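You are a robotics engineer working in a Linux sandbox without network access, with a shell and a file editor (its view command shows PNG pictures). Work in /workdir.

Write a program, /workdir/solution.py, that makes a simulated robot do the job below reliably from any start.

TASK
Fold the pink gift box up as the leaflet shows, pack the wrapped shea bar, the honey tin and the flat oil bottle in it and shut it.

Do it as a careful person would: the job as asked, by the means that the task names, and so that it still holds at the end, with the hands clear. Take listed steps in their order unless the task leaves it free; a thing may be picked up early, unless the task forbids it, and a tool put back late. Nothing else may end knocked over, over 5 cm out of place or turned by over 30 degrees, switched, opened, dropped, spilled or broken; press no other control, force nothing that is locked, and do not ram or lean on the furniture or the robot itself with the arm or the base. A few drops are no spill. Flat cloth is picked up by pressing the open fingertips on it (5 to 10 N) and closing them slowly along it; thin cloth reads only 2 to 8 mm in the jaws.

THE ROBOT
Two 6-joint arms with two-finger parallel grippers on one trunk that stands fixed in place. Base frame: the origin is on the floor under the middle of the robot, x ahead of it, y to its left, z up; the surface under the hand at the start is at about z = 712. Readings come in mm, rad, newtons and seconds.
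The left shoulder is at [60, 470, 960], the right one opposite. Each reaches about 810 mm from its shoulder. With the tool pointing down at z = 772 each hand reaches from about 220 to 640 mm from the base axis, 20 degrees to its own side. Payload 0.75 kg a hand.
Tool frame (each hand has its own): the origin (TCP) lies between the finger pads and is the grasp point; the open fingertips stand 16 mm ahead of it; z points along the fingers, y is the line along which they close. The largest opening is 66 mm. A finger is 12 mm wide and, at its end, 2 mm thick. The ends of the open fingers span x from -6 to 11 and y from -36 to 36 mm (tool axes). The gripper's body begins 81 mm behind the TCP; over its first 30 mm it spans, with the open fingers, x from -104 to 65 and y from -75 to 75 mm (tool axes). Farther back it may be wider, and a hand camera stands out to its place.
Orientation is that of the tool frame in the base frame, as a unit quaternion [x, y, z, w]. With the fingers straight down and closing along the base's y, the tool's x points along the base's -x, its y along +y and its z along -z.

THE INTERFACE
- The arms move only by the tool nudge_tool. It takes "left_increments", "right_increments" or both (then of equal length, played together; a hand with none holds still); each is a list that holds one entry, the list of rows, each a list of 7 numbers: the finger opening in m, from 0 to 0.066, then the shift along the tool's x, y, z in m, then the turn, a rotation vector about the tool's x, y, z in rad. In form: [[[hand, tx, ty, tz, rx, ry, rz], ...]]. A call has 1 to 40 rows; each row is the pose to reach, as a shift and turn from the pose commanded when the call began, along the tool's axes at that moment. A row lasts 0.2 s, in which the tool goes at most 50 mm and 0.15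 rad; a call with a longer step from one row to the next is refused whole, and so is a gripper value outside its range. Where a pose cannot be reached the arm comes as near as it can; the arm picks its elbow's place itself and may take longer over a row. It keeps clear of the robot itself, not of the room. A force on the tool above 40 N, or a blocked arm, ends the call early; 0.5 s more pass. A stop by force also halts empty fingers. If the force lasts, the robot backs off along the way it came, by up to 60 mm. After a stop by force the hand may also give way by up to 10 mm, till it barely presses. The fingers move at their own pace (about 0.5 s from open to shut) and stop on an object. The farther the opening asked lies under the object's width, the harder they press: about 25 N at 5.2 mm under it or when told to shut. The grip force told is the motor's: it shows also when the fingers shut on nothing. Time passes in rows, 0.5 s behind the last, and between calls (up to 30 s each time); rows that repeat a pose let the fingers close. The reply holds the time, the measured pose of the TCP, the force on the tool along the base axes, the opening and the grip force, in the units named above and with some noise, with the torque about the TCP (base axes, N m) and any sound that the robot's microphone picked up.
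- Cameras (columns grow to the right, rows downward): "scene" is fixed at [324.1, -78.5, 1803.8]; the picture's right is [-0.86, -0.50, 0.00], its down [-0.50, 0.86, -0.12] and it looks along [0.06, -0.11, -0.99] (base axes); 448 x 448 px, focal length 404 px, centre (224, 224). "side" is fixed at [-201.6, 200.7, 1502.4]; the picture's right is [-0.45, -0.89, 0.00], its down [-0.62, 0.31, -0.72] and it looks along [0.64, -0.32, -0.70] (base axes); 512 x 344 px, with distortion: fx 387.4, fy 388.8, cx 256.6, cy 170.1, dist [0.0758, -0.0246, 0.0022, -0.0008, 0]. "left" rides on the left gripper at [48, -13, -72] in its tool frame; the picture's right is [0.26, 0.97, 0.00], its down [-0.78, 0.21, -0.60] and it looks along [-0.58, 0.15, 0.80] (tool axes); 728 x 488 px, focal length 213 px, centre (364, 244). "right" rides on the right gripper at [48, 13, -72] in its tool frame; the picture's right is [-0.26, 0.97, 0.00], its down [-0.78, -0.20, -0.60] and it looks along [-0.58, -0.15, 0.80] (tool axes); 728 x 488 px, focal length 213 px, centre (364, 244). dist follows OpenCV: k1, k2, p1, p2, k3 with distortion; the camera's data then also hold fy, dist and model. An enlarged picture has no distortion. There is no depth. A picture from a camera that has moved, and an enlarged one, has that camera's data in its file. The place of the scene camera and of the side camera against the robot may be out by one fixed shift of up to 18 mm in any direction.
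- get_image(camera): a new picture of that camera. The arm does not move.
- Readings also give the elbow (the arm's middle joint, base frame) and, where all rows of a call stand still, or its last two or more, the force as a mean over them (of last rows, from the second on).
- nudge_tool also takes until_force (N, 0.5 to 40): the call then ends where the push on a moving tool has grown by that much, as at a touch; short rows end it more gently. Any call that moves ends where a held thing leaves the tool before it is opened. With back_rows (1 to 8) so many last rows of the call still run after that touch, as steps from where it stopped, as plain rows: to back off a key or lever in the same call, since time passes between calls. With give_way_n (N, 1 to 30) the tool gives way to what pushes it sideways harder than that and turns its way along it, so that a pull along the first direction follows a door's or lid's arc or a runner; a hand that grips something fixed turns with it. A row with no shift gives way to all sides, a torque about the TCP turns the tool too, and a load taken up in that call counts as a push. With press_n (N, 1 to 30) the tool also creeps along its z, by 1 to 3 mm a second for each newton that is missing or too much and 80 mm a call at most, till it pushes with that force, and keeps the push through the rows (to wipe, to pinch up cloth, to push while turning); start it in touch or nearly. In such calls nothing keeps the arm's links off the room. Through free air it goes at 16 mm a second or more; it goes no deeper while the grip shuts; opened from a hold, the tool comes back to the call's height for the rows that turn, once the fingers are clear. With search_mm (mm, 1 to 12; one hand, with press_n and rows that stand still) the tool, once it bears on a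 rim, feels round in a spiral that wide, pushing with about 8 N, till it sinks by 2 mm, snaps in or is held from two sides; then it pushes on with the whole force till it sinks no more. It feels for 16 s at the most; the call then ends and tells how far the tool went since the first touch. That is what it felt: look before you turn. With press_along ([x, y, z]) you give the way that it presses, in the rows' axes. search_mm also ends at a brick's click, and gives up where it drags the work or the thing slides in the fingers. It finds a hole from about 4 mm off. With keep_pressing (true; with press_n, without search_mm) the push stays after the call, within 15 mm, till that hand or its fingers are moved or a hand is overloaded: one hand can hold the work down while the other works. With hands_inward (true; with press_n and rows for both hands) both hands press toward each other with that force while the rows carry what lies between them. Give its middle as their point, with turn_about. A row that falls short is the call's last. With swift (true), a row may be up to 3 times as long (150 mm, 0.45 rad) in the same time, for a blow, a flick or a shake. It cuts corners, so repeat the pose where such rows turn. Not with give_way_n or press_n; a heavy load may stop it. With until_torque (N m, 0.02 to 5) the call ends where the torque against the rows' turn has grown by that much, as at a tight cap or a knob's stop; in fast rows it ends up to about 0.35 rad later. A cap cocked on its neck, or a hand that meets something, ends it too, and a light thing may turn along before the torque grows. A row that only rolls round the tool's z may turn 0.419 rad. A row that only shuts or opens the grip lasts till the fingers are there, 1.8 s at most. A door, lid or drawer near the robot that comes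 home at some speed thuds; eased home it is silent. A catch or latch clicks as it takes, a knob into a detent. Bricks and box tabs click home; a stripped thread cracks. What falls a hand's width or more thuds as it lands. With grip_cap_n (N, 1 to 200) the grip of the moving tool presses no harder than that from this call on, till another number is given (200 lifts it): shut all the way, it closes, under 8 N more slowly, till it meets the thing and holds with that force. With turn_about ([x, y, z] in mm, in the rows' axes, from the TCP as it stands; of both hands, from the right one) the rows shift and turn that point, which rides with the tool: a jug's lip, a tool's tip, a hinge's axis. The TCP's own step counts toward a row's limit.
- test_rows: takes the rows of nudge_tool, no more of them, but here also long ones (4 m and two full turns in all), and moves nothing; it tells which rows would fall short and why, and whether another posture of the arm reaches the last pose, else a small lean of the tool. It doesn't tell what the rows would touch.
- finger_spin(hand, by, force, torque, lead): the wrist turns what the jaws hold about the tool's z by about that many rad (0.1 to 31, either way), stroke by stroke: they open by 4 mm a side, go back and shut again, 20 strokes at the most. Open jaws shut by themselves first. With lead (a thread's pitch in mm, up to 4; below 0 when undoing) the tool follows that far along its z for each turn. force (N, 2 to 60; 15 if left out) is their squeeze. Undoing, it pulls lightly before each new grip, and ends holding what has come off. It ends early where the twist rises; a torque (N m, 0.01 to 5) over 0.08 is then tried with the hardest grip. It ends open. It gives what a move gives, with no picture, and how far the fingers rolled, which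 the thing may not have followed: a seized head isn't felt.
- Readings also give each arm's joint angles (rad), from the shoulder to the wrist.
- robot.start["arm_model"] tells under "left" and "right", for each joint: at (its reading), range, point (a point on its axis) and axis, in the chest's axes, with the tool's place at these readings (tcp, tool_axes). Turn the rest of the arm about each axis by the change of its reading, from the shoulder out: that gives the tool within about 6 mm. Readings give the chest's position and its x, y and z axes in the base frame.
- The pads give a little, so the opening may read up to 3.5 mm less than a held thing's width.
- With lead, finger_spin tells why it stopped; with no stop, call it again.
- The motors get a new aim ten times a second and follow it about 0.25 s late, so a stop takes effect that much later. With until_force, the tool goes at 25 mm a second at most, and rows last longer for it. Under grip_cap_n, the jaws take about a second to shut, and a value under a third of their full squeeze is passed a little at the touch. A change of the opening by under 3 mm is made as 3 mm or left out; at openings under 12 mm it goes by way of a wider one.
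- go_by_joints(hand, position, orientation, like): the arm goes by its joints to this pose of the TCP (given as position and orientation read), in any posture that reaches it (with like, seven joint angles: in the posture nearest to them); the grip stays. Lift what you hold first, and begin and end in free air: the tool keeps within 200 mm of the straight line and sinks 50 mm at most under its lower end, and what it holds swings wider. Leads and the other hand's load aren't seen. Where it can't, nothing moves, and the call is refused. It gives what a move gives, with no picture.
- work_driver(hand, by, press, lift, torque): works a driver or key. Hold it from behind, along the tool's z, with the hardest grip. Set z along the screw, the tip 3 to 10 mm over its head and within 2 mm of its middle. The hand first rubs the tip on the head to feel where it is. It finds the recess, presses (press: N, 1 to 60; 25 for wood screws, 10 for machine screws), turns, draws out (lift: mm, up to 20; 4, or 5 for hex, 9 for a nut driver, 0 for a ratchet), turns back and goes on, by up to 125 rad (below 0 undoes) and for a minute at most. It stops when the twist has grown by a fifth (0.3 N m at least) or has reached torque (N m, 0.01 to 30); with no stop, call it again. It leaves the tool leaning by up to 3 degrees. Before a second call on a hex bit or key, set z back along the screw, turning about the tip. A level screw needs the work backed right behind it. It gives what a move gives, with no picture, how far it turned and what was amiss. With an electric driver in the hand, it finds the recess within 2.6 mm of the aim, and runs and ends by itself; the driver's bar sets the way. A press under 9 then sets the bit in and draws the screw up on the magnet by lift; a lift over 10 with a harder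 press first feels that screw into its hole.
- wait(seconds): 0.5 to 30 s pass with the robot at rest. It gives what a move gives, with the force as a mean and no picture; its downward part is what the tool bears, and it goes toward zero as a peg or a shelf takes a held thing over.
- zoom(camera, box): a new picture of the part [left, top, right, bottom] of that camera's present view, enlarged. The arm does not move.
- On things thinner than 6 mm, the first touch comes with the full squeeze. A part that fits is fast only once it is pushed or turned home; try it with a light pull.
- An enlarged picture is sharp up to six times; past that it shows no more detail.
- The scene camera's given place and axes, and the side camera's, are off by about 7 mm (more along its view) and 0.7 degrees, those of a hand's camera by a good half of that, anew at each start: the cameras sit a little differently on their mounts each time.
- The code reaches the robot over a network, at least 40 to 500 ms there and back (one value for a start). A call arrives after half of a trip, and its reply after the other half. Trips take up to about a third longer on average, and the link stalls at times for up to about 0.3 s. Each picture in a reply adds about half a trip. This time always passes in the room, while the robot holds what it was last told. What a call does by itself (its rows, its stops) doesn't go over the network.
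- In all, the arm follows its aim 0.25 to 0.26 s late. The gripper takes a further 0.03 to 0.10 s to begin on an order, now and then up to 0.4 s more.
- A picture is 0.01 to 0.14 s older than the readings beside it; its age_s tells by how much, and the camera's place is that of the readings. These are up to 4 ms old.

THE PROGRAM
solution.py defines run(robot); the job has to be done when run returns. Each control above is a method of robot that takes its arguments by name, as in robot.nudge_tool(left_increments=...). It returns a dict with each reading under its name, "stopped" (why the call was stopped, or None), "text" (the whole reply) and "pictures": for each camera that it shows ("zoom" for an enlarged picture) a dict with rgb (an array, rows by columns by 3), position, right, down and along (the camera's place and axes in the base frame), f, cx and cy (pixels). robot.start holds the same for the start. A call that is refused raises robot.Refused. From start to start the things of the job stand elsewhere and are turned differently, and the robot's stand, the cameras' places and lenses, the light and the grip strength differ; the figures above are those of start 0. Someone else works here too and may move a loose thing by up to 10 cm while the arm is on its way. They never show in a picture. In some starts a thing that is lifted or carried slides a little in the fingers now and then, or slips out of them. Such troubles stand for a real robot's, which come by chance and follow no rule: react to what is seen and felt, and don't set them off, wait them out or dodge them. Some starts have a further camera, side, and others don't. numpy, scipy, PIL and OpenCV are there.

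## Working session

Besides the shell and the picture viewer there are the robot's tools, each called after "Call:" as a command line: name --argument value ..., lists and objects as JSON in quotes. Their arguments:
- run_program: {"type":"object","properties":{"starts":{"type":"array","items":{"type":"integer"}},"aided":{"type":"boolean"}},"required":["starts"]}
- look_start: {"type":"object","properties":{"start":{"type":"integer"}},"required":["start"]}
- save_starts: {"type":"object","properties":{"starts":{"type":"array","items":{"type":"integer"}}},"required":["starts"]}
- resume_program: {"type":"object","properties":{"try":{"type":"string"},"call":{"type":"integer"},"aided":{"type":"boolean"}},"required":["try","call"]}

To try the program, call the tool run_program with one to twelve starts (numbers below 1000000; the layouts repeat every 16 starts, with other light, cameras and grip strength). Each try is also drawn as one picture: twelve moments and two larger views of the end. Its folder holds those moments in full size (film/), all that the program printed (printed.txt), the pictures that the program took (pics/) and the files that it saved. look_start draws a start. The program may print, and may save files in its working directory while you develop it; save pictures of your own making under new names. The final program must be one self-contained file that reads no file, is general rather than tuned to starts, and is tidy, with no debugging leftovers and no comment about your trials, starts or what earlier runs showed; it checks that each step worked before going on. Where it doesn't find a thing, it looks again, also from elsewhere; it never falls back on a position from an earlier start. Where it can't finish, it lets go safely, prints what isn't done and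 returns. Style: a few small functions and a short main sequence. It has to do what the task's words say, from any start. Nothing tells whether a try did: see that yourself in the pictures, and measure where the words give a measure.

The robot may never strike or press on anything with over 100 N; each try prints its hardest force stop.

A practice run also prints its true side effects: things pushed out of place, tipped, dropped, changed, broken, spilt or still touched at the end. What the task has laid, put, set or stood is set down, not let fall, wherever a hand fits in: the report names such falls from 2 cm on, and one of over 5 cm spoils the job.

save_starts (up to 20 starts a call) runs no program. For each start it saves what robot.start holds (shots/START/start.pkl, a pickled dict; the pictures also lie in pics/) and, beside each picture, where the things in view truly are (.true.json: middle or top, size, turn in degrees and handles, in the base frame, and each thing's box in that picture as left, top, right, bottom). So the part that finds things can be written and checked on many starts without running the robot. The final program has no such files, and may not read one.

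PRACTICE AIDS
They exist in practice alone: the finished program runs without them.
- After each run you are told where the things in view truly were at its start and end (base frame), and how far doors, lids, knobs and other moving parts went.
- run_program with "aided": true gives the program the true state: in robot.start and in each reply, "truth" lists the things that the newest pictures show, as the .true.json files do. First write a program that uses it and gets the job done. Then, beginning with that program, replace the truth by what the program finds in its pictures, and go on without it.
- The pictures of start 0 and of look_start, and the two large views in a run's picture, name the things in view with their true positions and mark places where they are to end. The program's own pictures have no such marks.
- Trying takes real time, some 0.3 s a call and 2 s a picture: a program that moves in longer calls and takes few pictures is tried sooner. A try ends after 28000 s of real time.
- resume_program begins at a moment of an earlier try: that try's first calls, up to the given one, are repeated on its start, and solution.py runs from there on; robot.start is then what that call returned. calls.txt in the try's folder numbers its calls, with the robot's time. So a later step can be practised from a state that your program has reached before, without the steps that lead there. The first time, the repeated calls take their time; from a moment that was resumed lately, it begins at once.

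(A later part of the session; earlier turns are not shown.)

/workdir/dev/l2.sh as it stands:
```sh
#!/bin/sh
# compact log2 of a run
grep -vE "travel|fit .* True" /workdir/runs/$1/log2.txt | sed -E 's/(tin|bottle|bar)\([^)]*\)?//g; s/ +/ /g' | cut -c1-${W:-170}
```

```bash
cd /workdir; W=150 dev/l2.sh 108_start133 | grep -v park | tail -100
```

```text
===== shut_lid call 872 (379 -17 713 y176 t0) LS=89 RS=89 LFE=90 RFE=90 LBE=86 RBE=86 FW=89 WT=85 IW=94 BW=51 LID=51 FLAP=44 LW=90 RW=90
 TEXT 873 ['right hand out of reach, approached as far as the arm can: row 9 (row 9: joint 5 at its end (1 is at the shoulder); short by 24.0 mm and 0
 TEXT 875 ['right hand out of reach, approached as far as the arm can: row 2 (row 2: joint 5 at its end (1 is at the shoulder); short by 31.0 mm and 0
872 2440s look right BW LID (379 -18 y176) err [ 0.7 -1.6] -0.3 BW=51/51 LID=51/51
878 2452s look right FLAP (379 -17 y176) err [ 0.9 -0.4] -0.1 FLAP=45/44
886 2467s look left (379 -17 y176) err [ 0.4 -0.1] 0.0
890 L 2476s brace_front/shut_lid [ -0.4 -74.5 35.7] e [-0.4 -1.5 -2.3] F [-3 3 3] w 0.0 2N 
892 R 2485s guarded/push_lid [ 1.6 139.4 149.8] e [ 1.6 1. -0.8] F [1 1 2] w 24.8 0N (379 -18 713 y176 t0) 
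893 R 2487s guarded/push_lid [ 1.7 133.9 99.2] e [1.7 1.2 1.1] F [1 0 1] w 24.8 0N 
894 R 2488s guarded/push_lid [ 2.6 128.2 65.3] e [ 2.6 -0.9 0.1] F [-2 -2 2] w 24.8 0N 
895 R 2490s guarded/push_lid [ 0.4 127.2 42.1] e [0.4 0.8 0. ] F [-2 0 2] w 24.8 0N 
896 R 2491s guarded/push_lid [ 0.1 109.2 46. ] e [ 0.1 0.7 -0.3] F [-1 -1 -2] w 24.8 0N LBE=87 RBE=87 BW=55
897 R 2492s guarded/push_lid [-1.3 79.2 51.3] e [-1.3 0.7 -0.6] F [-2 -3 2] w 24.8 0N LBE=89 RBE=89 BW=82 LID=58
898 R 2494s guarded/push_lid [-1.6 62.6 54.8] e [-1.6 1.3 0.1] F [-1 -2 -1] w 39.2 0N LBE=90 RBE=90 BW=89 LID=59
899 R 2495s guarded/push_lid [-1.9 53.1 57.9] e [-1.9 2.8 -2.9] F [ 0 -2 -2] w 59.8 1N BW=90 LID=61
900 R 2496s guarded/push_lid [-2.1 50.5 59.8] e [-2.1 3.9 -2.8] F [ 0 -2 -4] w 65.8 0N 
890 2496s swing_lid (379 -18 713 y176 t0) LS=89 RS=89 LFE=90 RFE=90 LBE=90 RBE=90 FW=89 WT=85 IW=94 BW=90 LID=61 FLAP=44 LW=90 RW=90
901 L 2498s tuck_flap/shut_lid [ -1. -88.9 54.8] e [-1. -0.9 -0.2] F [ 3 -3 -3] w 0.0 2N (379 -13 713 y176 t0) LBE=89 RBE=89 BW=87 LID=62 
902 L 2500s tuck_flap/shut_lid [ -0.3 -107.6 109.9] e [-0.3 -0.8 0.5] F [ 3 -2 -2] w 0.0 2N (379 -12 713 y176 t0) BW=86 
903 R 2502s tuck_flap/shut_lid [-1.6 44.3 60.2] e [-1.6 -0.9 0.7] F [-3 -2 3] w 65.8 0N (379 -10 713 y176 t0) BW=84 LID=71 
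904 L 2504s tuck_flap/shut_lid [ 0.4 -79.7 109. ] e [ 0.4 0.1 -0. ] F [-2 2 1] w 0.0 3N BW=85
905 L 2505s tuck_flap/shut_lid [ -0.2 -78.8 97.3] e [-0.2 -0.6 -1.2] F [-2 2 1] w 0.0 2N FLAP=45
906 L 2507s tuck_flap/shut_lid [ -1.1 -73.1 92.6] e [-1.1 -1.9 -1.3] F [-3 3 2] w 0.0 2N FLAP=58
907 L 2508s tuck_flap/shut_lid [ -1.7 -68.1 87.9] e [-1.7 -3.9 -1.6] F [-3 5 2] w 0.0 2N LID=72 FLAP=75
908 L 2510s tuck_flap/shut_lid [ -7.4 -53.6 82.2] e [-7.4 -9.1 -2.6] F [-2 6 3] w 0.0 3N (380 -10 713 y176 t0) FLAP=118 
909 L 2511s tuck_flap/shut_lid [ -6.4 -55.2 73.1] e [-6.4 -8. -5.3] F [0 5 1] w 0.0 2N (379 -12 713 y176 t0) LID=75 FLAP=115 
909 R 2511s tuck_flap/shut_lid [-1.3 44.8 57.7] e [-1.3 0.5 0.6] F [-3 -4 4] w 65.5 0N 
910 L 2513s tuck_flap/shut_lid [ -6.4 -57.4 67.1] e [-6.4 -7.7 -4.8] F [1 2 2] w 0.0 3N (379 -13 713 y176 t0) BW=86 LID=78 FLAP=111 
910 R 2513s tuck_flap/shut_lid [-1.7 44.5 56.7] e [-1.7 0.6 0.9] F [-4 -4 2] w 65.5 0N 
911 L 2514s tuck_flap/shut_lid [ -6.4 -60.6 60.9] e [-6.4 -8.4 -4.3] F [2 2 1] w 0.0 2N LID=80 FLAP=104
911 R 2514s tuck_flap/shut_lid [-1.4 44.3 55.1] e [-1.4 0.6 0.8] F [-4 -5 3] w 65.5 0N 
912 L 2515s tuck_flap/shut_lid [ -6.1 -62.8 54.8] e [-6.1 -8.1 -3.5] F [1 3 1] w 0.0 2N LID=82 FLAP=100
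912 R 2515s tuck_flap/shut_lid [-1.3 43.8 54. ] e [-1.3 0.3 1.2] F [-4 -6 4] w 65.5 0N 
913 L 2517s tuck_flap/shut_lid [ -0.6 -100.3 67.8] e [-0.6 -0.3 -0.2] F [ 2 -2 -2] w 0.0 3N (379 -14 713 y177 t0) LID=83 FLAP=92 
900 2516s tuck_flap (379 -14 713 y177 t0) LS=89 RS=89 LFE=90 RFE=90 LBE=89 RBE=89 FW=89 WT=85 IW=94 BW=86 LID=83 FLAP=92 LW=90 RW=90
914 R 2518s guarded/shut_lid [-1.8 42.7 51.5] e [-1.8 -0.6 1.7] F [-3 -5 2] w 65.5 0N (379 -13 713 y177 t0) BW=87 LID=87 FLAP=91 
915 R 2520s guarded/shut_lid [-1.5 42. 49.8] e [-1.5 -1.5 3.4] F [-4 -4 3] w 65.5 0N LBE=90 RBE=90 BW=88 LID=92 FLAP=88
916 R 2521s guarded/shut_lid [-1.7 41.4 48.2] e [-1.7 -2.1 2.3] F [-3 -4 4] w 65.5 0N LID=93 FLAP=87
918 R 2537s shut_lid/attempt [-0.7 45.8 51.4] e [-0.7 -0.6 0.5] F [ 3 4 -2] w 65.8 0N LBE=89 RBE=89 LID=94 FLAP=86 
919 R 2538s withdraw/shut_lid [-1.1 45.7 51.9] e [-1.1 -0.6 1. ] F [ 3 4 -3] w 65.8 0N 
920 R 2539s withdraw/shut_lid [-0.4 54.1 78.9] e [-0.4 0.6 1. ] F [ 3 3 -2] w 65.8 0N 
922 2567s look right BW LID (378 -13 y176) err [-0. -0.6] -1.0 BW=90/88 LID=90/94
===== end call 926 2567s real 1227s (379 -13 713 y177 t0) LS=90 RS=90 LFE=90 RFE=90 LBE=89 RBE=89 FW=89 WT=85 IW=94 BW=88 LID=94 FLAP=86 LW=90 RW=90
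```

```bash
cd /workdir; cp -r src dev/src_108; for r in 105_start129 105_start125 105_start133 103_start118 103_start120 103_start121; do echo "--- $r"; awk '/press_tabs_home|bear_down/,0' runs/$r/log2.txt | grep -E "^[0-9]+ [LR] .*WT=|=====" | sed -E 's/(tin|bottle|bar)\([^)]*\)?//g; s/ +/ /g' | awk '{ if ($1=="=====") print $1,$2,$3; else { w=""; for(i=1;i<=NF;i++) if ($i ~ /^WT=/) w=$i; print $1,$2,$3,$4,w } }' | tr '\n' ';' | cut -c1-1500; echo; done
```

```text
--- 105_start129
531 R 1322s bear_down/press_tabs_home WT=58;532 R 1324s bear_down/press_tabs_home WT=60;534 R 1328s bear_down/press_tabs_home WT=63;536 R 1332s bear_down/press_tabs_home WT=69;538 R 1337s bear_down/press_tabs_home WT=80;542 R 1345s bear_down/press_tabs_home WT=81;544 R 1349s bear_down/press_tabs_home WT=82;546 R 1353s bear_down/press_tabs_home WT=84;549 R 1363s bear_down/press_tabs_home WT=86;553 L 1373s withdraw/lock_front WT=85;===== 6 raise_back;583 R 1462s release/stroke WT=84;===== 7 crease_lid;799 R 2004s travel/view_of WT=83;===== 8 restore_back;===== 9 pack;===== 10 shut_lid;===== end call;

--- 105_start125
499 R 1302s travel/press_tabs_home WT=57;501 R 1304s bear_down/press_tabs_home WT=58;503 R 1308s bear_down/press_tabs_home WT=60;505 R 1312s bear_down/press_tabs_home WT=62;507 R 1316s bear_down/press_tabs_home WT=68;509 R 1320s bear_down/press_tabs_home WT=77;511 R 1324s bear_down/press_tabs_home WT=80;513 R 1329s bear_down/press_tabs_home WT=81;515 R 1333s bear_down/press_tabs_home WT=82;517 R 1337s bear_down/press_tabs_home WT=84;520 R 1347s bear_down/press_tabs_home WT=87;524 L 1358s withdraw/lock_front WT=86;===== 6 raise_back;560 R 1449s travel/view_of WT=85;===== 7 crease_lid;736 R 1896s travel/view_of WT=84;===== 8 restore_back;===== 9 pack;===== 10 shut_lid;===== end call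;

--- 105_start133
511 R 1330s bear_down/press_tabs_home WT=57;512 R 1332s bear_down/press_tabs_home WT=59;514 R 1336s bear_down/press_tabs_home WT=62;516 R 1340s bear_down/press_tabs_home WT=67;518 R 1345s bear_down/press_tabs_home WT=74;520 R 1349s bear_down/press_tabs_home WT=80;524 R 1357s bear_down/press_tabs_home WT=82;526 R 1361s bear_down/press_tabs_home WT=84;529 R 1371s bear_down/press_tabs_home WT=88;533 L 1382s withdraw/lock_front WT=86;===== 6 raise_back;===== 7 crease_lid;672 R 1738s travel/view_of WT=85;===== 8 restore_back;===== 9 pack;===== 10 shut_lid;===== end call;

--- 103_start118
518 R 1359s travel/press_tabs_home WT=56;520 R 1362s bear_down/press_tabs_home WT=57;522 R 1366s bear_down/press_tabs_home WT=59;524 R 1370s bear_down/press_tabs_home WT=62;526 R 1374s bear_down/press_tabs_home WT=70;528 R 1379s bear_down/press_tabs_home WT=80;534 R 1392s bear_down/press_tabs_home WT=82;536 R 1396s bear_down/press_tabs_home WT=85;539 R 1407s bear_down/press_tabs_home WT=88;543 L 1418s withdraw/lock_front WT=86;===== 6 raise_back;===== 7 crease_lid;713 R 1888s travel/crease WT=85;===== 8 restore_back;===== 9 pack;===== 10 shut_lid;===== end call;

--- 103_start120
508 R 1279s bear_down/press_tabs_home WT=61;510 R 1283s bear_down/press_tabs_home WT=67;512 R 1287s bear_down/press_tabs_home WT=71;514 R 1291s bear_down/press_tabs_home WT=79;516 R 1295s bear_down/press_tabs_home WT=80;518 R 1299s bear_down/press_tabs_home WT=81;520 R 1304s bear_down/press_tabs_home WT=83;522 R 1308s bear_down/press_tabs_home WT=86;525 R 1318s bear_down/press_tabs_home WT=88;529 L 1328s withdraw/lock_front WT=87;===== 6 raise_back;571 R 1444s withdraw/pinch_and_lead WT=86;===== 7 crease_lid;===== 8 restore_back;787 R 1972s travel/view_of WT=85;===== 9 pack;===== 10 shut_lid;=====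 end call;

--- 103_start121
480 R 1182s bear_down/press_tabs_home WT=58;482 R 1186s bear_down/press_tabs_home WT=65;484 R 1190s bear_down/press_tabs_home WT=76;486 R 1194s bear_down/press_tabs_home WT=80;488 R 1198s bear_down/press_tabs_home WT=83;490 R 1202s bear_down/press_tabs_home WT=86;492 R 1206s bear_down/press_tabs_home WT=88;497 R 1220s bear_down/press_tabs_home WT=89;501 L 1230s withdraw/lock_front WT=87;===== 6 raise_back;===== 7 crease_lid;611 R 1539s travel/crease WT=86;===== 8 restore_back;===== 9 pack;===== 10 shut_lid;===== end call;
```

```bash
cd /workdir; for r in 105_start129 103_start119; do echo "--- $r"; W=160 dev/l2.sh $r | awk '/roll_front_in/,/===== 6/' | grep -vE "park" | tail -42; done
```

```text
--- 105_start129
507 L 1280s roll_front_in/lock_front [ -61.1 -128.9 62.7] e [-1.1 -3.2 -3. ] F [-1 1 -4] w 0.0 0N (360 -24 713 y178 t0) FW=25 WT=11 IW=44
508 L 1281s follow/roll_front_in [ -61.1 -114.1 72.1] e [-1.1 -6.3 -3.7] F [-3 6 0] w 0.0 0N FW=35 WT=12 IW=46
509 L 1282s follow/roll_front_in [-61.3 -90.7 83.1] e [-1.3 0.9 2.1] F [-3 5 2] w 0.0 0N FW=54 IW=44
510 L 1283s follow/roll_front_in [-62.7 -77.2 84.7] e [-2.7 -0.1 2.3] F [-3 5 2] w 0.0 0N FW=64
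511 L 1284s follow/roll_front_in [-62.7 -62.1 84.6] e [-2.7 0.6 3.4] F [-3 5 4] w 0.0 0N LFE=87 RFE=87 FW=75 WT=11 IW=45
512 L 1285s follow/roll_front_in [-61.9 -52.7 79.9] e [-1.9 1.7 3.5] F [-2 5 5] w 4.0 0N LFE=88 RFE=88 FW=82 WT=12 IW=48
513 L 1286s follow/roll_front_in [-60. -51.3 72.4] e [0. 4.3 3.2] F [-2 3 6] w 16.4 0N LFE=89 RFE=89 FW=87 WT=14 IW=55
514 L 1288s follow/roll_front_in [-59.8 -59.1 61.4] e [ 0.2 2.1 -0.1] F [0 3 5] w 34.6 0N LFE=88 RFE=88 FW=82 WT=16 IW=78
515 L 1289s follow/roll_front_in [-59.6 -63.6 54.7] e [0.4 1.3 0.6] F [-1 2 3] w 44.5 0N WT=14 IW=92
516 L 1290s follow/roll_front_in [-59.4 -63. 47.4] e [0.6 1.4 0.7] F [-1 3 4] w 44.6 0N LS=84 LFE=89 RFE=89 FW=85 IW=103
517 L 1292s follow/roll_front_in [-58.9 -61.7 41.1] e [1.1 2.9 1.4] F [ 3 -3 5] w 39.0 1N LS=85 RS=85 FW=87 WT=13 IW=114
518 L 1293s follow/roll_front_in [-57.4 -64.8 32.1] e [ 2.6 0.1 -1.1] F [ 1 -1 6] w 35.5 1N LS=87 RS=87 LFE=90 RFE=90 FW=90 WT=14 IW=130
519 L 1294s follow/roll_front_in [-57.1 -62.9 29.4] e [2.9 2.3 1.8] F [-2 0 10] w 30.7 2N WT=18
520 L 1295s roll_front_in/lock_front [-56.5 -65.1 25.4] e [3.5 3.2 7.4] F [-5 3 20] w 11.9 33N (359 -23 713 y179 t0) LS=88 RS=88 FW=91 WT=44 IW=126
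521 L 1297s roll_front_in/lock_front [-56.4 -65.9 21.9] e [ 0.1 -0.8 -3.5] F [ 1 -1 -8] w 10.6 6N (359 -23 714 y179 t1) FW=90 WT=54 IW=121 BW=1
522 R 1298s withdraw/roll_front_in [ 0.6 32.6 10.7] e [ 0.6 -2.4 2.3] F [ 1 1 -2] w 12.0 0N (359 -23 717 y178 t2)
523 R 1299s withdraw/roll_front_in [ 0.4 49.9 32.2] e [ 0.4 -1.1 0.9] F [ 2 2 -2] w 12.0 0N (359 -24 717 y178 t2) WT=55
524 L 1302s roll_front_in/lock_front [-75. -79.4 23. ] e [-1. 0.7 -0.3] F [-5 4 0] w 10.0 6N (378 -10 715 y179 t1) RBE=83 WT=56
505 1301s roll_front_in (378 -10 715 y179 t1) LS=88 RS=88 LFE=90 RFE=90 LBE=86 RBE=83 FW=90 WT=56 IW=121 BW=1
524 1311s look right (380 -8 y180) err [1.5 1.1] 0.5
529 R 1319s press_tabs_home/lock_front [ 62.8 -65.8 71.6] e [ 0.8 0.2 -0.4] F [-2 -4 1] w 0.0 6N 
530 R 1320s bear_down/press_tabs_home [ 63. -67.9 61.4] e [ 1. -1.4 -0.6] F [-3 -5 1] w 0.0 6N 
531 R 1322s bear_down/press_tabs_home [ 61.4 -70.4 58.1] e [-0.6 -3.9 3.1] F [-1 -1 1] w 0.0 6N (380 -11 714 y179 t0) WT=58
532 R 1324s bear_down/press_tabs_home [ 61.3 -68.7 57.1] e [-0.7 -2.2 2.1] F [ 2 5 12] w 0.0 6N (380 -12 714 y179 t0) WT=60 IW=119
534 R 1328s bear_down/press_tabs_home [ 61.6 -68.4 56.8] e [-0.4 -1.9 1.8] F [ 0 6 18] w 0.0 6N (380 -12 714 y179 t1) WT=63 IW=117
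536 R 1332s bear_down/press_tabs_home [ 62. -67.7 55.9] e [ 0. -1.2 0.9] F [ 1 6 21] w 0.0 7N (380 -12 714 y180 t0) WT=69 IW=111
 TEXT 538 ['heard: click, click']
538 R 1337s bear_down/press_tabs_home [ 61.7 -66.7 54.8] e [-0.3 -0.2 -0.2] F [ 2 12 25] w 0.0 6N LS=89 RS=89 WT=80 IW=101
540 R 1341s bear_down/press_tabs_home [ 61.9 -66.3 54.6] e [-0.1 0.2 -0.4] F [ 1 1 28] w 0.0 6N IW=100
542 R 1345s bear_down/press_tabs_home [ 61.9 -66.1 54.4] e [-0.1 0.4 -0.6] F [ 2 4 30] w 0.0 7N WT=81
544 R 1349s bear_down/press_tabs_home [ 62.2 -65.8 54.2] e [ 0.2 0.7 -0.8] F [ 3 1 30] w 0.0 6N (380 -12 714 y-180 t0) WT=82 IW=98
546 R 1353s bear_down/press_tabs_home [ 62.3 -65.6 54.2] e [ 0.3 0.9 -0.8] F [ 0 0 30] w 0.0 7N (380 -12 713 y-180 t0) WT=84 IW=96
549 R 1363s bear_down/press_tabs_home [ 63. -68.5 56.8] e [ 0.5 -3.4 2.9] F [ 1 2 -2] w 0.0 6N (380 -13 713 y-180 t0) WT=86 IW=94
550 R 1364s bear_down/press_tabs_home [ 62.9 -68.8 74.2] e [ 0.4 -3.7 2.2] F [ 2 2 -2] w 0.0 6N (380 -13 714 y-180 t0)
551 R 1366s press_tabs_home/lock_front [61.6 9.6 86.7] e [-0.4 -0.4 1.7] F [ 1 4 -2] w 0.0 6N 
524 1365s press_tabs_home (380 -13 714 y-180 t0) LS=89 RS=89 LFE=90 RFE=90 LBE=86 RBE=83 FW=90 WT=86 IW=94
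553 L 1373s withdraw/lock_front [-60.7 -65.8 17.9] e [-1.7 -0.1 -5.4] F [ 2 -4 -1] w 30.1 0N (380 -12 714 y-180 t0) FW=89 WT=85
554 L 1374s withdraw/lock_front [-61.6 -64.1 55.3] e [-2.6 1.6 4. ] F [ 2 -2 -3] w 30.1 0N 
554 1383s look left FW (383 -11 y181) err [3.2 0.1] 0.7 FW=88/89
===== 6 raise_back call 558 1383s real 1102s (380 -12 714 y-180 t0) LS=89 RS=89 LFE=90 RFE=90 LBE=86 RBE=83 FW=89 WT=85 IW=94
--- 103_start119
490 L 1194s roll_front_in/lock_front [ -60.5 -127.4 62.3] e [-0.5 -4.6 -4.2] F [-1 2 -4] w 0.0 22N FW=25 WT=12 IW=48
491 L 1196s follow/roll_front_in [ -62.6 -110.4 74.4] e [-2.6 -4.8 -1.4] F [-4 5 1] w 0.0 22N (363 -27 713 y178 t0) FW=39
492 L 1197s follow/roll_front_in [-61.7 -91. 81.6] e [-1.7 -1.4 1.1] F [-3 4 2] w 0.0 22N FW=53 WT=13 IW=49
493 L 1198s follow/roll_front_in [-61.5 -75.6 83.5] e [-1.5 -0.4 2. ] F [-3 5 3] w 0.0 22N FW=64 IW=50
494 L 1199s follow/roll_front_in [-61.7 -58.6 82.1] e [-1.7 2.4 2.1] F [-2 4 3] w 0.0 22N FW=75
495 L 1201s follow/roll_front_in [-60.8 -51. 77.6] e [-0.8 2.3 2.4] F [-2 4 4] w 3.8 0N RS=84 LFE=88 RFE=88 FW=83 IW=52
496 L 1202s follow/roll_front_in [-59.5 -51.8 71.7] e [0.5 3.3 3.4] F [-1 4 5] w 16.3 0N LFE=89 RFE=89 FW=86 WT=14 IW=57
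497 L 1203s follow/roll_front_in [-59.3 -60.3 61.6] e [0.7 0.9 0.5] F [-2 5 5] w 34.2 0N LFE=88 RFE=88 FW=83 WT=15 IW=75
498 L 1204s follow/roll_front_in [-59.6 -62.1 55.3] e [0.4 2.8 1.2] F [-1 3 5] w 44.5 0N LFE=89 RFE=89 FW=86 WT=14 IW=85
499 L 1205s follow/roll_front_in [-59.2 -63.6 47.2] e [0.8 0.7 0.4] F [-2 3 4] w 44.5 0N (363 -28 713 y178 t0) LS=83 FW=85 IW=99
500 L 1206s follow/roll_front_in [-59. -62.6 40.1] e [1. 2. 0.4] F [ 2 -3 4] w 39.0 2N LS=84 FW=88 IW=110
501 L 1208s follow/roll_front_in [-58.8 -63.7 33.8] e [1.2 1.1 0.6] F [ 3 -4 5] w 35.5 1N (362 -28 713 y178 t0) LS=85 RS=85 LFE=90 RFE=90 FW=90 IW=121
502 L 1209s follow/roll_front_in [-58.7 -63. 32.1] e [1.3 2.3 4.5] F [ 0 -1 8] w 31.0 1N WT=17 IW=122
503 L 1211s roll_front_in/lock_front [-58.8 -64.8 30.3] e [ 1.2 3.5 12.3] F [-6 6 23] w 16.6 28N (362 -27 713 y179 t0) LS=86 RS=86 WT=30 IW=126
504 L 1212s roll_front_in/lock_front [-59.2 -64.3 34.5] e [-0.4 0.5 4.2] F [-1 2 -4] w 16.6 8N (362 -27 716 y179 t2) LS=87 RS=87 WT=35 IW=124 BW=3
505 R 1213s withdraw/roll_front_in [ 1.6 35.1 8.9] e [1.6 0.1 1.6] F [ 0 0 -2] w 12.2 0N (363 -28 717 y178 t2) BW=2
506 R 1214s withdraw/roll_front_in [-0.8 51.4 29.8] e [-0.8 0.4 -0.5] F [ 2 3 -2] w 12.2 0N (363 -29 717 y178 t2)
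507 L 1217s roll_front_in/lock_front [-73.9 -81.8 30.4] e [ 1.1 -0.2 2. ] F [ 1 -1 -2] w 16.3 6N (377 -11 715 y178 t1) WT=36 BW=1
488 1216s roll_front_in (377 -11 715 y178 t1) LS=87 RS=87 LFE=90 RFE=90 LBE=86 RBE=86 FW=90 WT=36 IW=124 BW=1
507 1226s look right (377 -6 y180) err [-0.9 4.8] 0.9 WT=60/36
512 R 1234s press_tabs_home/lock_front [ 61.8 -62.9 71.2] e [-0.2 3.1 -0.8] F [-1 -6 0] w 0.0 5N (379 -11 717 y179 t1)
513 R 1235s bear_down/press_tabs_home [ 61.6 -64.5 61.3] e [-0.4 2. -0.7] F [-2 -7 0] w 0.0 6N IW=125
514 R 1237s bear_down/press_tabs_home [ 60.6 -66.5 57.9] e [-1.4 0. 2.9] F [-2 -6 4] w 0.0 5N (380 -11 716 y178 t2) BW=0
515 R 1238s bear_down/press_tabs_home [ 60.3 -66.3 57.8] e [-1.7 0.2 2.8] F [ 0 7 16] w 0.0 6N LS=88 RS=88 WT=38 IW=124
517 R 1243s bear_down/press_tabs_home [ 60.4 -63.1 56.3] e [-1.6 3.4 1.3] F [-2 4 20] w 0.0 6N (380 -12 716 y178 t2) WT=59 IW=120
519 R 1247s bear_down/press_tabs_home [ 60.6 -62.4 56. ] e [-1.4 4.1 1. ] F [-1 7 22] w 0.0 5N WT=65 IW=115
521 R 1251s bear_down/press_tabs_home [ 60.7 -61. 55.2] e [-1.3 5.5 0.2] F [ 0 8 26] w 0.0 5N (380 -13 716 y178 t2) WT=74 IW=106
 TEXT 522 ['heard: click, click']
523 R 1255s bear_down/press_tabs_home [ 60.7 -62.5 54.2] e [-1.3 4. -0.8] F [ -3 -10 28] w 0.0 5N (380 -13 718 y178 t2) LS=89 RS=89 WT=81 IW=99 BW=-1
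525 R 1259s bear_down/press_tabs_home [ 60.5 -63.4 54.2] e [-1.5 3.1 -0.8] F [-1 -5 31] w 0.0 6N (380 -12 718 y178 t2) WT=82 IW=98
527 R 1263s bear_down/press_tabs_home [ 60.4 -63.6 54. ] e [-1.6 2.9 -1. ] F [ 0 -1 34] w 0.0 6N (380 -12 717 y178 t2) LBE=85 WT=83 IW=97
529 R 1267s bear_down/press_tabs_home [ 60.4 -63.6 53.6] e [-1.6 2.9 -1.4] F [ 1 0 36] w 0.0 6N (380 -11 717 y178 t2) WT=88 IW=92
532 R 1277s bear_down/press_tabs_home [ 59.8 -66.4 55.2] e [-0.8 -3.1 1.9] F [ 0 2 -3] w 0.0 5N (380 -11 716 y178 t1) WT=90 IW=90 BW=0
533 R 1278s bear_down/press_tabs_home [ 60.7 -64.6 73. ] e [ 0.2 -1.2 1. ] F [ 0 -1 -2] w 0.0 6N (380 -11 716 y178 t2)
534 R 1280s press_tabs_home/lock_front [62.5 7.4 85.5] e [ 0.5 -2.6 0.5] F [ 1 6 -2] w 0.0 5N (380 -12 716 y178 t2)
507 1279s press_tabs_home (380 -12 716 y178 t2) LS=89 RS=89 LFE=90 RFE=90 LBE=85 RBE=86 FW=90 WT=90 IW=90
536 L 1287s withdraw/lock_front [-65.9 -64.5 34.2] e [-3.1 -1.9 5.9] F [ 0 -1 0] w 30.1 0N (381 -12 714 y178 t0) FW=89 WT=89
537 L 1288s withdraw/lock_front [-64.5 -65.8 56.8] e [-1.7 -3.2 0.5] F [ 0 0 -2] w 30.1 0N 
537 1297s look left FW (381 -7 y179) err [0.1 4.6] 0.9 FW=88/89
===== 6 raise_back call 541 1297s real 1053s (381 -12 714 y178 t0) LS=89 RS=89 LFE=90 RFE=90 LBE=85 RBE=86 FW=89 WT=89 IW=90
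```

```bash
cd /workdir; ls; ls src dev; wc -l src/*.py; cat src/*.py > solution.py; python3 -c "import ast;ast.parse(open('solution.py').read())"; diff -r src dev/src_108 && echo same
```

```text
__pycache__
dev
pics
runs
shots
solution.py
src
start0
dev:
b.sh
b2.sh
cal1.py
cal2.py
cal3.py
cmp.py
conv.py
core.py
ed.py
ends.py
fake.py
folds.py
fr.py
h2.py
harness.py
i_fold_100.py
kin.py
l.sh
l2.sh
lay.py
lib0.py
mont.py
more1.py
more2.py
more3.py
off.py
off2.py
overs.py
pnp.py
relook.py
solution_085.py
solution_088.py
solution_104.py
src_088
src_095
src_102
src_104
src_108
takes.py
tools.py
trunk.py
v.sh
x.sh

src:
a_head.py
b_arm.py
c_box.py
d_sight.py
e_items.py
f_rig.py
g_look.py
h_carry.py
i_fold.py
z_main.py
  114 src/a_head.py
  160 src/b_arm.py
  110 src/c_box.py
  225 src/d_sight.py
   71 src/e_items.py
  148 src/f_rig.py
  104 src/g_look.py
  161 src/h_carry.py
  488 src/i_fold.py
   31 src/z_main.py
 1612 total
same
```

Call:
run_program --starts '[134,135,136,137,138]'

```text
start 134: the program ran to its end; ended at 2391 s after 908 calls; force stops 0; side effects: none; picture: runs/109_start134/film.png
truly, at the start (base frame, mm): pink gift box middle [352.0, -36.0, 713.0], turned 141.0 degrees; wrapped shea bar middle [418.0, 197.0, 722.0], turned -70.0 degrees; pink gift box inside top [351.0, -37.0, 715.0], turned 141.0 degrees; honey tin middle [323.0, 207.0, 722.0], turned 21.0 degrees; flat oil bottle middle [604.0, 98.0, 721.0], turned 26.0 degrees; blue dish middle [396.0, 320.0, 719.0], turned 0.0 degrees; pink gift box right front ear middle [327.0, 109.0, 713.0], turned to -0.0 degrees (shut 90.0, open 0.0); pink gift box inner wall middle [446.0, 81.0, 713.0], turned to -0.0 degrees (shut 90.0, open 0.0); white bowl middle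 [456.0, 450.0, 744.0], turned 0.0 degrees; beeswax candle middle [296.0, 435.0, 732.0], turned 0.0 degrees; pink gift box wall top middle [429.0, 60.0, 713.0], turned to -0.0 degrees (shut 90.0, open 0.0); pink gift box front wall middle [412.0, 39.0, 713.0], turned to -0.0 degrees (shut 90.0, open 0.0); pink gift box back wall middle [292.0, -111.0, 713.0], turned to -0.0 degrees (shut 90.0, open 0.0); pink gift box right back ear middle [207.0, -41.0, 713.0], turned to 0.0 degrees (shut 90.0, open 0.0); pink gift box right side middle [266.0, 33.0, 713.0], turned to 0.0 degrees (shut 90.0, open 0.0); pink gift box lid middle [236.0, -181.0, 713.0], turned to -0.0 degrees (shut 90.0, open 0.0)
truly, at the end (base frame, mm): pink gift box middle [380.0, -5.0, 713.0], turned 177.0 degrees; wrapped shea bar middle [336.0, -31.0, 725.0], turned 88.0 degrees; pink gift box inside top [380.0, -7.0, 715.0], turned 177.0 degrees; honey tin middle [377.0, 21.0, 725.0], turned 101.0 degrees; flat oil bottle middle [421.0, -33.0, 724.0], turned -2.0 degrees; beeswax candle middle [296.0, 435.0, 732.0], turned 0.0 degrees; red candle cup middle [296.0, 515.0, 727.0], turned 0.0 degrees; blue dish middle [396.0, 320.0, 719.0], turned 0.0 degrees; white bowl middle [456.0, 450.0, 744.0], turned 0.0 degrees; leaflet middle [527.0, -548.0, 845.0], turned -164.0 degrees; copper spoon middle [296.0, 658.0, 720.0], turned 90.0 degrees; warmer base middle [446.0, 640.0, 722.0], turned -90.0 degrees; pink gift box right back ear middle [317.0, -71.0, 738.0], turned to 89.4 degrees (shut 90.0, open 0.0); pink gift box back wall middle [377.0, -78.0, 738.0], turned to 87.3 degrees (shut 90.0, open 0.0); pink gift box right front ear middle [326.0, 66.0, 738.0], turned to 89.6 degrees (shut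 90.0, open 0.0); pink gift box wall top middle [384.0, 63.0, 762.0], turned to 84.7 degrees (shut 90.0, open 0.0)
truly, parts that move: pink gift box right front ear turns from 90 (shut) to 0 (open) degrees: -0 at the start, -27.9 to 152.9 on the way, 89.6 at the end; pink gift box inner wall turns from 90 (shut) to 0 (open) degrees: -0 at the start, -0 to 128 on the way, 94.4 at the end; pink gift box wall top turns from 90 (shut) to 0 (open) degrees: -0 at the start, -0.3 to 88 on the way, 84.7 at the end; pink gift box front wall turns from 90 (shut) to 0 (open) degrees: -0 at the start, -0.7 to 90.5 on the way, 89.4 at the end; pink gift box back wall turns from 90 (shut) to 0 (open) degrees: -0 at the start, -3.7 to 90.6 on the way, 87.3 at the end; pink gift box right back ear turns from 90 (shut) to 0 (open) degrees: 0 at the start, -27.9 to 151 on the way, 89.4 at the end; pink gift box right side turns from 90 (shut) to 0 (open) degrees: 0 at the start, 0 to 146.8 on the way, 89.3 at the end; pink gift box lid turns from 90 (shut) to 0 (open) degrees: -0 at the start, -0.3 to 91.9 on the way, 91.9 at the end
The box is folded, packed and shut.

start 135: the program ran to its end; ended at 2483 s after 916 calls; force stops 0; side effects: none; picture: runs/109_start135/film.png
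truly, at the start (base frame, mm): pink gift box middle [376.0, -154.0, 713.0], turned 150.0 degrees; wrapped shea bar middle [459.0, 73.0, 722.0], turned -83.0 degrees; pink gift box inside top [376.0, -156.0, 715.0], turned 150.0 degrees; honey tin middle [310.0, 98.0, 722.0], turned -124.0 degrees; flat oil bottle middle [548.0, 136.0, 721.0], turned 79.0 degrees; blue dish middle [346.0, 220.0, 719.0], turned 0.0 degrees; pink gift box right front ear middle [330.0, -15.0, 713.0], turned to -0.0 degrees (shut 90.0, open 0.0); pink gift box back wall middle [328.0, -237.0, 713.0], turned to -0.0 degrees (shut 90.0, open 0.0); pink gift box left side middle [472.0, -210.0, 713.0], turned to 0.0 degrees (shut 90.0, open 0.0); pink gift box right side middle [281.0, -99.0, 713.0], turned to 0.0 degrees (shut 90.0, open 0.0); pink gift box front wall middle [425.0, -72.0, 713.0], turned to -0.0 degrees (shut 90.0, open 0.0); pink gift box inner wall middle [452.0, -25.0, 713.0], turned to 0.0 degrees (shut 90.0, open 0.0); pink gift box left back ear middle [424.0, -292.0, 713.0], turned to 0.0 degrees (shut 90.0, open 0.0); pink gift box right back ear middle [233.0, -181.0, 713.0], turned to 0.0 degrees (shut 90.0, open 0.0); pink gift box wall top middle [438.0, -48.0, 713.0], turned to -0.0 degrees (shut 90.0, open 0.0); pink gift box lid middle [283.0, -315.0, 713.0], turned to -0.0 degrees (shut 90.0, open 0.0)
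truly, at the end (base frame, mm): pink gift box middle [373.0, -13.0, 713.0], turned 176.0 degrees; wrapped shea bar middle [328.0, -35.0, 725.0], turned -94.0 degrees; pink gift box inside top [372.0, -15.0, 715.0], turned 176.0 degrees; honey tin middle [372.0, 13.0, 725.0], turned -62.0 degrees; flat oil bottle middle [412.0, -42.0, 724.0], turned -5.0 degrees; beeswax candle middle [246.0, 335.0, 732.0], turned 0.0 degrees; red candle cup middle [246.0, 415.0, 727.0], turned 0.0 degrees; white bowl middle [406.0, 350.0, 744.0], turned 0.0 degrees; copper spoon middle [246.0, 558.0, 720.0], turned 90.0 degrees; warmer base middle [396.0, 540.0, 722.0], turned -90.0 degrees; blue dish middle [346.0, 220.0, 719.0], turned 0.0 degrees; leaflet middle [422.0, -653.0, 845.0], turned -169.0 degrees; pink gift box right back ear middle [308.0, -77.0, 738.0], turned to 89.4 degrees (shut 90.0, open 0.0); pink gift box back wall middle [367.0, -86.0, 738.0], turned to 87.3 degrees (shut 90.0, open 0.0); pink gift box right front ear middle [321.0, 59.0, 738.0], turned to 89.6 degrees (shut 90.0, open 0.0); pink gift box wall top middle [378.0, 55.0, 762.0], turned to 87.1 degrees (shut 90.0, open 0.0)
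truly, parts that move: pink gift box right front ear turns from 90 (shut) to 0 (open) degrees: -0 at the start, -23.3 to 155 on the way, 89.6 at the end; pink gift box back wall turns from 90 (shut) to 0 (open) degrees: -0 at the start, -3 to 90.6 on the way, 87.3 at the end; pink gift box left side turns from 90 (shut) to 0 (open) degrees: 0 at the start, 0 to 142.3 on the way, 89.4 at the end; pink gift box right side turns from 90 (shut) to 0 (open) degrees: 0 at the start, 0 to 144.7 on the way, 89.4 at the end; pink gift box front wall turns from 90 (shut) to 0 (open) degrees: -0 at the start, -0.2 to 90.6 on the way, 89.4 at the end; pink gift box inner wall turns from 90 (shut) to 0 (open) degrees: 0 at the start, 0 to 131.5 on the way, 92.1 at the end; pink gift box left back ear turns from 90 (shut) to 0 (open) degrees: 0 at the start, -13.4 to 151.4 on the way, 89.4 at the end; pink gift box right back ear turns from 90 (shut) to 0 (open) degrees: 0 at the start, -23.2 to 149.9 on the way, 89.4 at the end
Trouble packing the gifts: the wrapped shea bar has slipped from the fingers
The box is folded, packed and shut.

start 136: the program ran to its end; ended at 2291 s after 950 calls; force stops 0; side effects: none; picture: runs/109_start136/film.png
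truly, at the start (base frame, mm): pink gift box middle [322.0, -179.0, 713.0], turned -87.0 degrees; wrapped shea bar middle [472.0, 17.0, 722.0], turned 130.0 degrees; pink gift box inside top [324.0, -179.0, 715.0], turned -87.0 degrees; honey tin middle [606.0, 204.0, 722.0], turned 92.0 degrees; flat oil bottle middle [327.0, 31.0, 721.0], turned 132.0 degrees; pink gift box left back ear middle [412.0, -64.0, 713.0], turned to 0.0 degrees (shut 90.0, open 0.0); blue dish middle [346.0, 270.0, 719.0], turned 0.0 degrees; pink gift box left side middle [317.0, -69.0, 713.0], turned to 0.0 degrees (shut 90.0, open 0.0); pink gift box left lid wing middle [506.0, -70.0, 713.0], turned to 0.0 degrees (shut 90.0, open 0.0); pink gift box front wall middle [226.0, -184.0, 713.0], turned to -0.0 degrees (shut 90.0, open 0.0); pink gift box back wall middle [418.0, -175.0, 713.0], turned to -0.0 degrees (shut 90.0, open 0.0); pink gift box left front ear middle [219.0, -73.0, 713.0], turned to -0.0 degrees (shut 90.0, open 0.0); pink gift box wall top middle [199.0, -185.0, 713.0], turned to -0.0 degrees (shut 90.0, open 0.0); pink gift box right side middle [327.0, -290.0, 713.0], turned to 0.0 degrees (shut 90.0, open 0.0); pink gift box inner wall middle [172.0, -186.0, 713.0], turned to 0.0 degrees (shut 90.0, open 0.0); pink gift box right front ear middle [230.0, -294.0, 713.0], turned to -0.0 degrees (shut 90.0, open 0.0)
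truly, at the end (base frame, mm): pink gift box middle [374.0, -11.0, 713.0], turned 177.0 degrees; wrapped shea bar middle [332.0, -37.0, 725.0], turned 88.0 degrees; pink gift box inside top [374.0, -13.0, 715.0], turned 177.0 degrees; honey tin middle [372.0, 13.0, 725.0], turned 62.0 degrees; flat oil bottle middle [415.0, -40.0, 724.0], turned 178.0 degrees; beeswax candle middle [246.0, 385.0, 732.0], turned 0.0 degrees; red candle cup middle [246.0, 465.0, 727.0], turned 0.0 degrees; white bowl middle [406.0, 400.0, 744.0], turned 0.0 degrees; blue dish middle [346.0, 270.0, 719.0], turned 0.0 degrees; leaflet middle [504.0, -534.0, 845.0], turned -163.0 degrees; copper spoon middle [246.0, 608.0, 720.0], turned 90.0 degrees; warmer base middle [396.0, 590.0, 722.0], turned -90.0 degrees; pink gift box right back ear middle [311.0, -77.0, 738.0], turned to 89.4 degrees (shut 90.0, open 0.0); pink gift box back wall middle [370.0, -84.0, 738.0], turned to 87.3 degrees (shut 90.0, open 0.0); pink gift box right front ear middle [319.0, 60.0, 738.0], turned to 89.6 degrees (shut 90.0, open 0.0); pink gift box wall top middle [377.0, 57.0, 762.0], turned to 86.5 degrees (shut 90.0, open 0.0)
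truly, parts that move: pink gift box left back ear turns from 90 (shut) to 0 (open) degrees: 0 at the start, -20.1 to 152.3 on the way, 89.4 at the end; pink gift box left side turns from 90 (shut) to 0 (open) degrees: 0 at the start, 0 to 143.4 on the way, 89.3 at the end; pink gift box left lid wing turns from 90 (shut) to 0 (open) degrees: 0 at the start, 0 to 164.4 on the way, 91 at the end; pink gift box front wall turns from 90 (shut) to 0 (open) degrees: -0 at the start, -0.3 to 90.5 on the way, 89.4 at the end; pink gift box back wall turns from 90 (shut) to 0 (open) degrees: -0 at the start, -4.5 to 90.6 on the way, 87.3 at the end; pink gift box left front ear turns from 90 (shut) to 0 (open) degrees: -0 at the start, -20.1 to 153.1 on the way, 89.6 at the end; pink gift box wall top turns from 90 (shut) to 0 (open) degrees: -0 at the start, -0.3 to 89.8 on the way, 86.5 at the end; pink gift box right side turns from 90 (shut) to 0 (open) degrees: 0 at the start, 0 to 146.5 on the way, 89.3 at the end
The box is folded, packed and shut.

start 137: the program ran to its end; ended at 3825 s after 1478 calls; force stops 1, the hardest at 42 N; side effects: none; picture: runs/109_start137/film.png
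truly, at the start (base frame, mm): pink gift box middle [328.0, -71.0, 713.0], turned 154.0 degrees; wrapped shea bar middle [330.0, 143.0, 722.0], turned -8.0 degrees; pink gift box inside top [327.0, -72.0, 715.0], turned 154.0 degrees; honey tin middle [547.0, -70.0, 722.0], turned -81.0 degrees; flat oil bottle middle [590.0, 99.0, 721.0], turned -30.0 degrees; pink gift box back wall middle [286.0, -157.0, 713.0], turned to -0.0 degrees (shut 90.0, open 0.0); pink gift box left side middle [428.0, -119.0, 713.0], turned to 0.0 degrees (shut 90.0, open 0.0); pink gift box left back ear middle [386.0, -205.0, 713.0], turned to 0.0 degrees (shut 90.0, open 0.0); pink gift box inner wall middle [393.0, 64.0, 713.0], turned to 0.0 degrees (shut 90.0, open 0.0); pink gift box right front ear middle [271.0, 65.0, 713.0], turned to -0.0 degrees (shut 90.0, open 0.0); pink gift box wall top middle [382.0, 40.0, 713.0], turned to -0.0 degrees (shut 90.0, open 0.0); pink gift box front wall middle [370.0, 15.0, 713.0], turned to -0.0 degrees (shut 90.0, open 0.0); blue dish middle [346.0, 220.0, 719.0], turned 0.0 degrees; pink gift box lid middle [247.0, -239.0, 713.0], turned to 0.0 degrees (shut 90.0, open 0.0); pink gift box right side middle [228.0, -23.0, 713.0], turned to 0.0 degrees (shut 90.0, open 0.0); pink gift box right back ear middle [187.0, -109.0, 713.0], turned to 0.0 degrees (shut 90.0, open 0.0)
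truly, at the end (base frame, mm): pink gift box middle [354.0, 7.0, 713.0], turned 175.0 degrees; wrapped shea bar middle [516.0, 145.0, 722.0], turned 115.0 degrees; pink gift box inside top [354.0, 6.0, 715.0], turned 175.0 degrees; honey tin middle [599.0, -130.0, 722.0], turned -89.0 degrees; flat oil bottle middle [590.0, 99.0, 721.0], turned -30.0 degrees; beeswax candle middle [246.0, 335.0, 732.0], turned 0.0 degrees; red candle cup middle [246.0, 415.0, 727.0], turned 0.0 degrees; pink gift box lid flap middle [332.0, -260.0, 750.0], turned to 3.0 degrees (shut 90.0, open 0.0); white bowl middle [406.0, 350.0, 744.0], turned 0.0 degrees; copper spoon middle [246.0, 558.0, 720.0], turned 90.0 degrees; warmer base middle [396.0, 540.0, 722.0], turned -90.0 degrees; pink gift box right lid wing middle [239.0, -172.0, 732.0], turned to 0.2 degrees (shut 90.0, open 0.0); blue dish middle [346.0, 220.0, 719.0], turned 0.0 degrees; pink gift box lid middle [339.0, -177.0, 731.0], turned to 8.1 degrees (shut 90.0, open 0.0); pink gift box left lid wing middle [439.0, -188.0, 732.0], turned to 0.2 degrees (shut 90.0, open 0.0); pink gift box wall top middle [362.0, 109.0, 754.0], turned to 39.7 degrees (shut 90.0, open 0.0)
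truly, parts that move: pink gift box back wall turns from 90 (shut) to 0 (open) degrees: -0 at the start, -2.1 to 87.8 on the way, 4.1 at the end; pink gift box left side turns from 90 (shut) to 0 (open) degrees: 0 at the start, 0 to 144 on the way, 88.2 at the end; pink gift box left back ear turns from 90 (shut) to 0 (open) degrees: 0 at the start, -16.9 to 151.1 on the way, 85.5 at the end; pink gift box inner wall turns from 90 (shut) to 0 (open) degrees: 0 at the start, 0 to 154.6 on the way, 80.4 at the end; pink gift box right front ear turns from 90 (shut) to 0 (open) degrees: -0 at the start, -20.7 to 156.5 on the way, 85.8 at the end; pink gift box wall top turns from 90 (shut) to 0 (open) degrees: -0 at the start, -0.3 to 80.8 on the way, 39.7 at the end; pink gift box front wall turns from 90 (shut) to 0 (open) degrees: -0 at the start, -0.7 to 90.5 on the way, 50.8 at the end; pink gift box lid turns from 90 (shut) to 0 (open) degrees: 0 at the start, -0.3 to 92.1 on the way, 8.1 at the end
Trouble locking the front wall: stopped in row 2 (left hand): the held thing left the tool; the commanded pose is now the measured one
Trouble locking the front wall: the front wall's tabs have not taken
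Trouble locking the front wall: the front wall's tabs have not taken
Trouble locking the front wall: stopped in row 1 (left hand): the held thing left the tool; the commanded pose is now the measured one
Trouble raising the back wall: stopped in row 23 (left hand): the force on the tool passed its limit at 42 N (the readings are from after the stop); the commanded pose is now the measured one
Trouble raising the back wall: the box's edges are not to be made out
Trouble raising the back wall: the back wall does not stay where it was put
Trouble raising the back wall: the box's edges are not to be made out
Trouble raising the back wall: the back wall does not stay where it was put
Trouble bending the lid's wings and flap in: stopped in row 20 (right hand): the arm was blocked (arm near the robot's body); the commanded pose is now the measured one
Trouble bending the lid's wings and flap in: stopped in row 20 (right hand): the arm was blocked (arm near the robot's body); the commanded pose is now the measured one
Trouble bending the lid's wings and flap in: stopped in row 19 (right hand): the arm was blocked (arm near the robot's body); the commanded pose is now the measured one
Trouble bending the lid's wings and flap in: stopped in row 19 (right hand): the arm was blocked (arm near the robot's body); the commanded pose is now the measured one
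Trouble bending the lid's wings and flap in: stopped in row 18 (right hand): the arm was blocked (arm near the robot's body); the commanded pose is now the measured one
Trouble bending the lid's wings and flap in: stopped in row 18 (right hand): the arm was blocked (arm near the robot's body); the commanded pose is now the measured one
Not done: bending the lid's wings and flap in, raising the back wall again, packing the gifts, shutting the lid

start 138: the program ran to its end; ended at 2636 s after 931 calls; force stops 0; side effects: none; picture: runs/109_start138/film.png
truly, at the start (base frame, mm): pink gift box middle [428.0, -141.0, 713.0], turned -144.0 degrees; wrapped shea bar middle [380.0, 120.0, 722.0], turned -75.0 degrees; pink gift box inside top [429.0, -142.0, 715.0], turned -144.0 degrees; honey tin middle [233.0, 59.0, 722.0], turned 44.0 degrees; flat oil bottle middle [577.0, 61.0, 721.0], turned 98.0 degrees; blue dish middle [346.0, 220.0, 719.0], turned 0.0 degrees; white bowl middle [406.0, 350.0, 744.0], turned 0.0 degrees; pink gift box left front ear middle [461.0, 3.0, 713.0], turned to -0.0 degrees (shut 90.0, open 0.0); pink gift box inner wall middle [340.0, -19.0, 713.0], turned to 0.0 degrees (shut 90.0, open 0.0); pink gift box wall top middle [356.0, -41.0, 713.0], turned to -0.0 degrees (shut 90.0, open 0.0); beeswax candle middle [246.0, 335.0, 732.0], turned 0.0 degrees; pink gift box right front ear middle [282.0, -127.0, 713.0], turned to -0.0 degrees (shut 90.0, open 0.0); pink gift box right side middle [339.0, -206.0, 713.0], turned to 0.0 degrees (shut 90.0, open 0.0); pink gift box front wall middle [372.0, -63.0, 713.0], turned to -0.0 degrees (shut 90.0, open 0.0); pink gift box right back ear middle [395.0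, -283.0, 713.0], turned to 0.0 degrees (shut 90.0, open 0.0); pink gift box left side middle [518.0, -76.0, 713.0], turned to 0.0 degrees (shut 90.0, open 0.0)
truly, at the end (base frame, mm): pink gift box middle [378.0, -8.0, 713.0], turned 178.0 degrees; wrapped shea bar middle [338.0, -31.0, 725.0], turned 90.0 degrees; pink gift box inside top [378.0, -10.0, 715.0], turned 178.0 degrees; honey tin middle [377.0, 23.0, 725.0], turned 146.0 degrees; flat oil bottle middle [422.0, -32.0, 724.0], turned -2.0 degrees; beeswax candle middle [246.0, 335.0, 732.0], turned 0.0 degrees; red candle cup middle [246.0, 415.0, 727.0], turned 0.0 degrees; white bowl middle [406.0, 350.0, 744.0], turned 0.0 degrees; copper spoon middle [246.0, 558.0, 720.0], turned 90.0 degrees; warmer base middle [396.0, 540.0, 722.0], turned -90.0 degrees; blue dish middle [346.0, 220.0, 719.0], turned 0.0 degrees; leaflet middle [532.0, -649.0, 845.0], turned -158.0 degrees; pink gift box right back ear middle [316.0, -74.0, 738.0], turned to 89.4 degrees (shut 90.0, open 0.0); pink gift box back wall middle [375.0, -81.0, 738.0], turned to 87.2 degrees (shut 90.0, open 0.0); pink gift box right front ear middle [323.0, 63.0, 738.0], turned to 89.6 degrees (shut 90.0, open 0.0); pink gift box wall top middle [380.0, 61.0, 762.0], turned to 85.8 degrees (shut 90.0, open 0.0)
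truly, parts that move: pink gift box left front ear turns from 90 (shut) to 0 (open) degrees: -0 at the start, -19.9 to 153 on the way, 89.6 at the end; pink gift box inner wall turns from 90 (shut) to 0 (open) degrees: 0 at the start, 0 to 129.6 on the way, 93.3 at the end; pink gift box wall top turns from 90 (shut) to 0 (open) degrees: -0 at the start, -0.3 to 89.3 on the way, 85.8 at the end; pink gift box right front ear turns from 90 (shut) to 0 (open) degrees: -0 at the start, -25.1 to 154.8 on the way, 89.6 at the end; pink gift box right side turns from 90 (shut) to 0 (open) degrees: 0 at the start, 0 to 145.4 on the way, 89.2 at the end; pink gift box front wall turns from 90 (shut) to 0 (open) degrees: -0 at the start, -0.6 to 90.6 on the way, 89.4 at the end; pink gift box right back ear turns from 90 (shut) to 0 (open) degrees: 0 at the start, -25.1 to 152.6 on the way, 89.4 at the end; pink gift box left side turns from 90 (shut) to 0 (open) degrees: 0 at the start, 0 to 143.3 on the way, 89.2 at the end
The box is folded, packed and shut.
```

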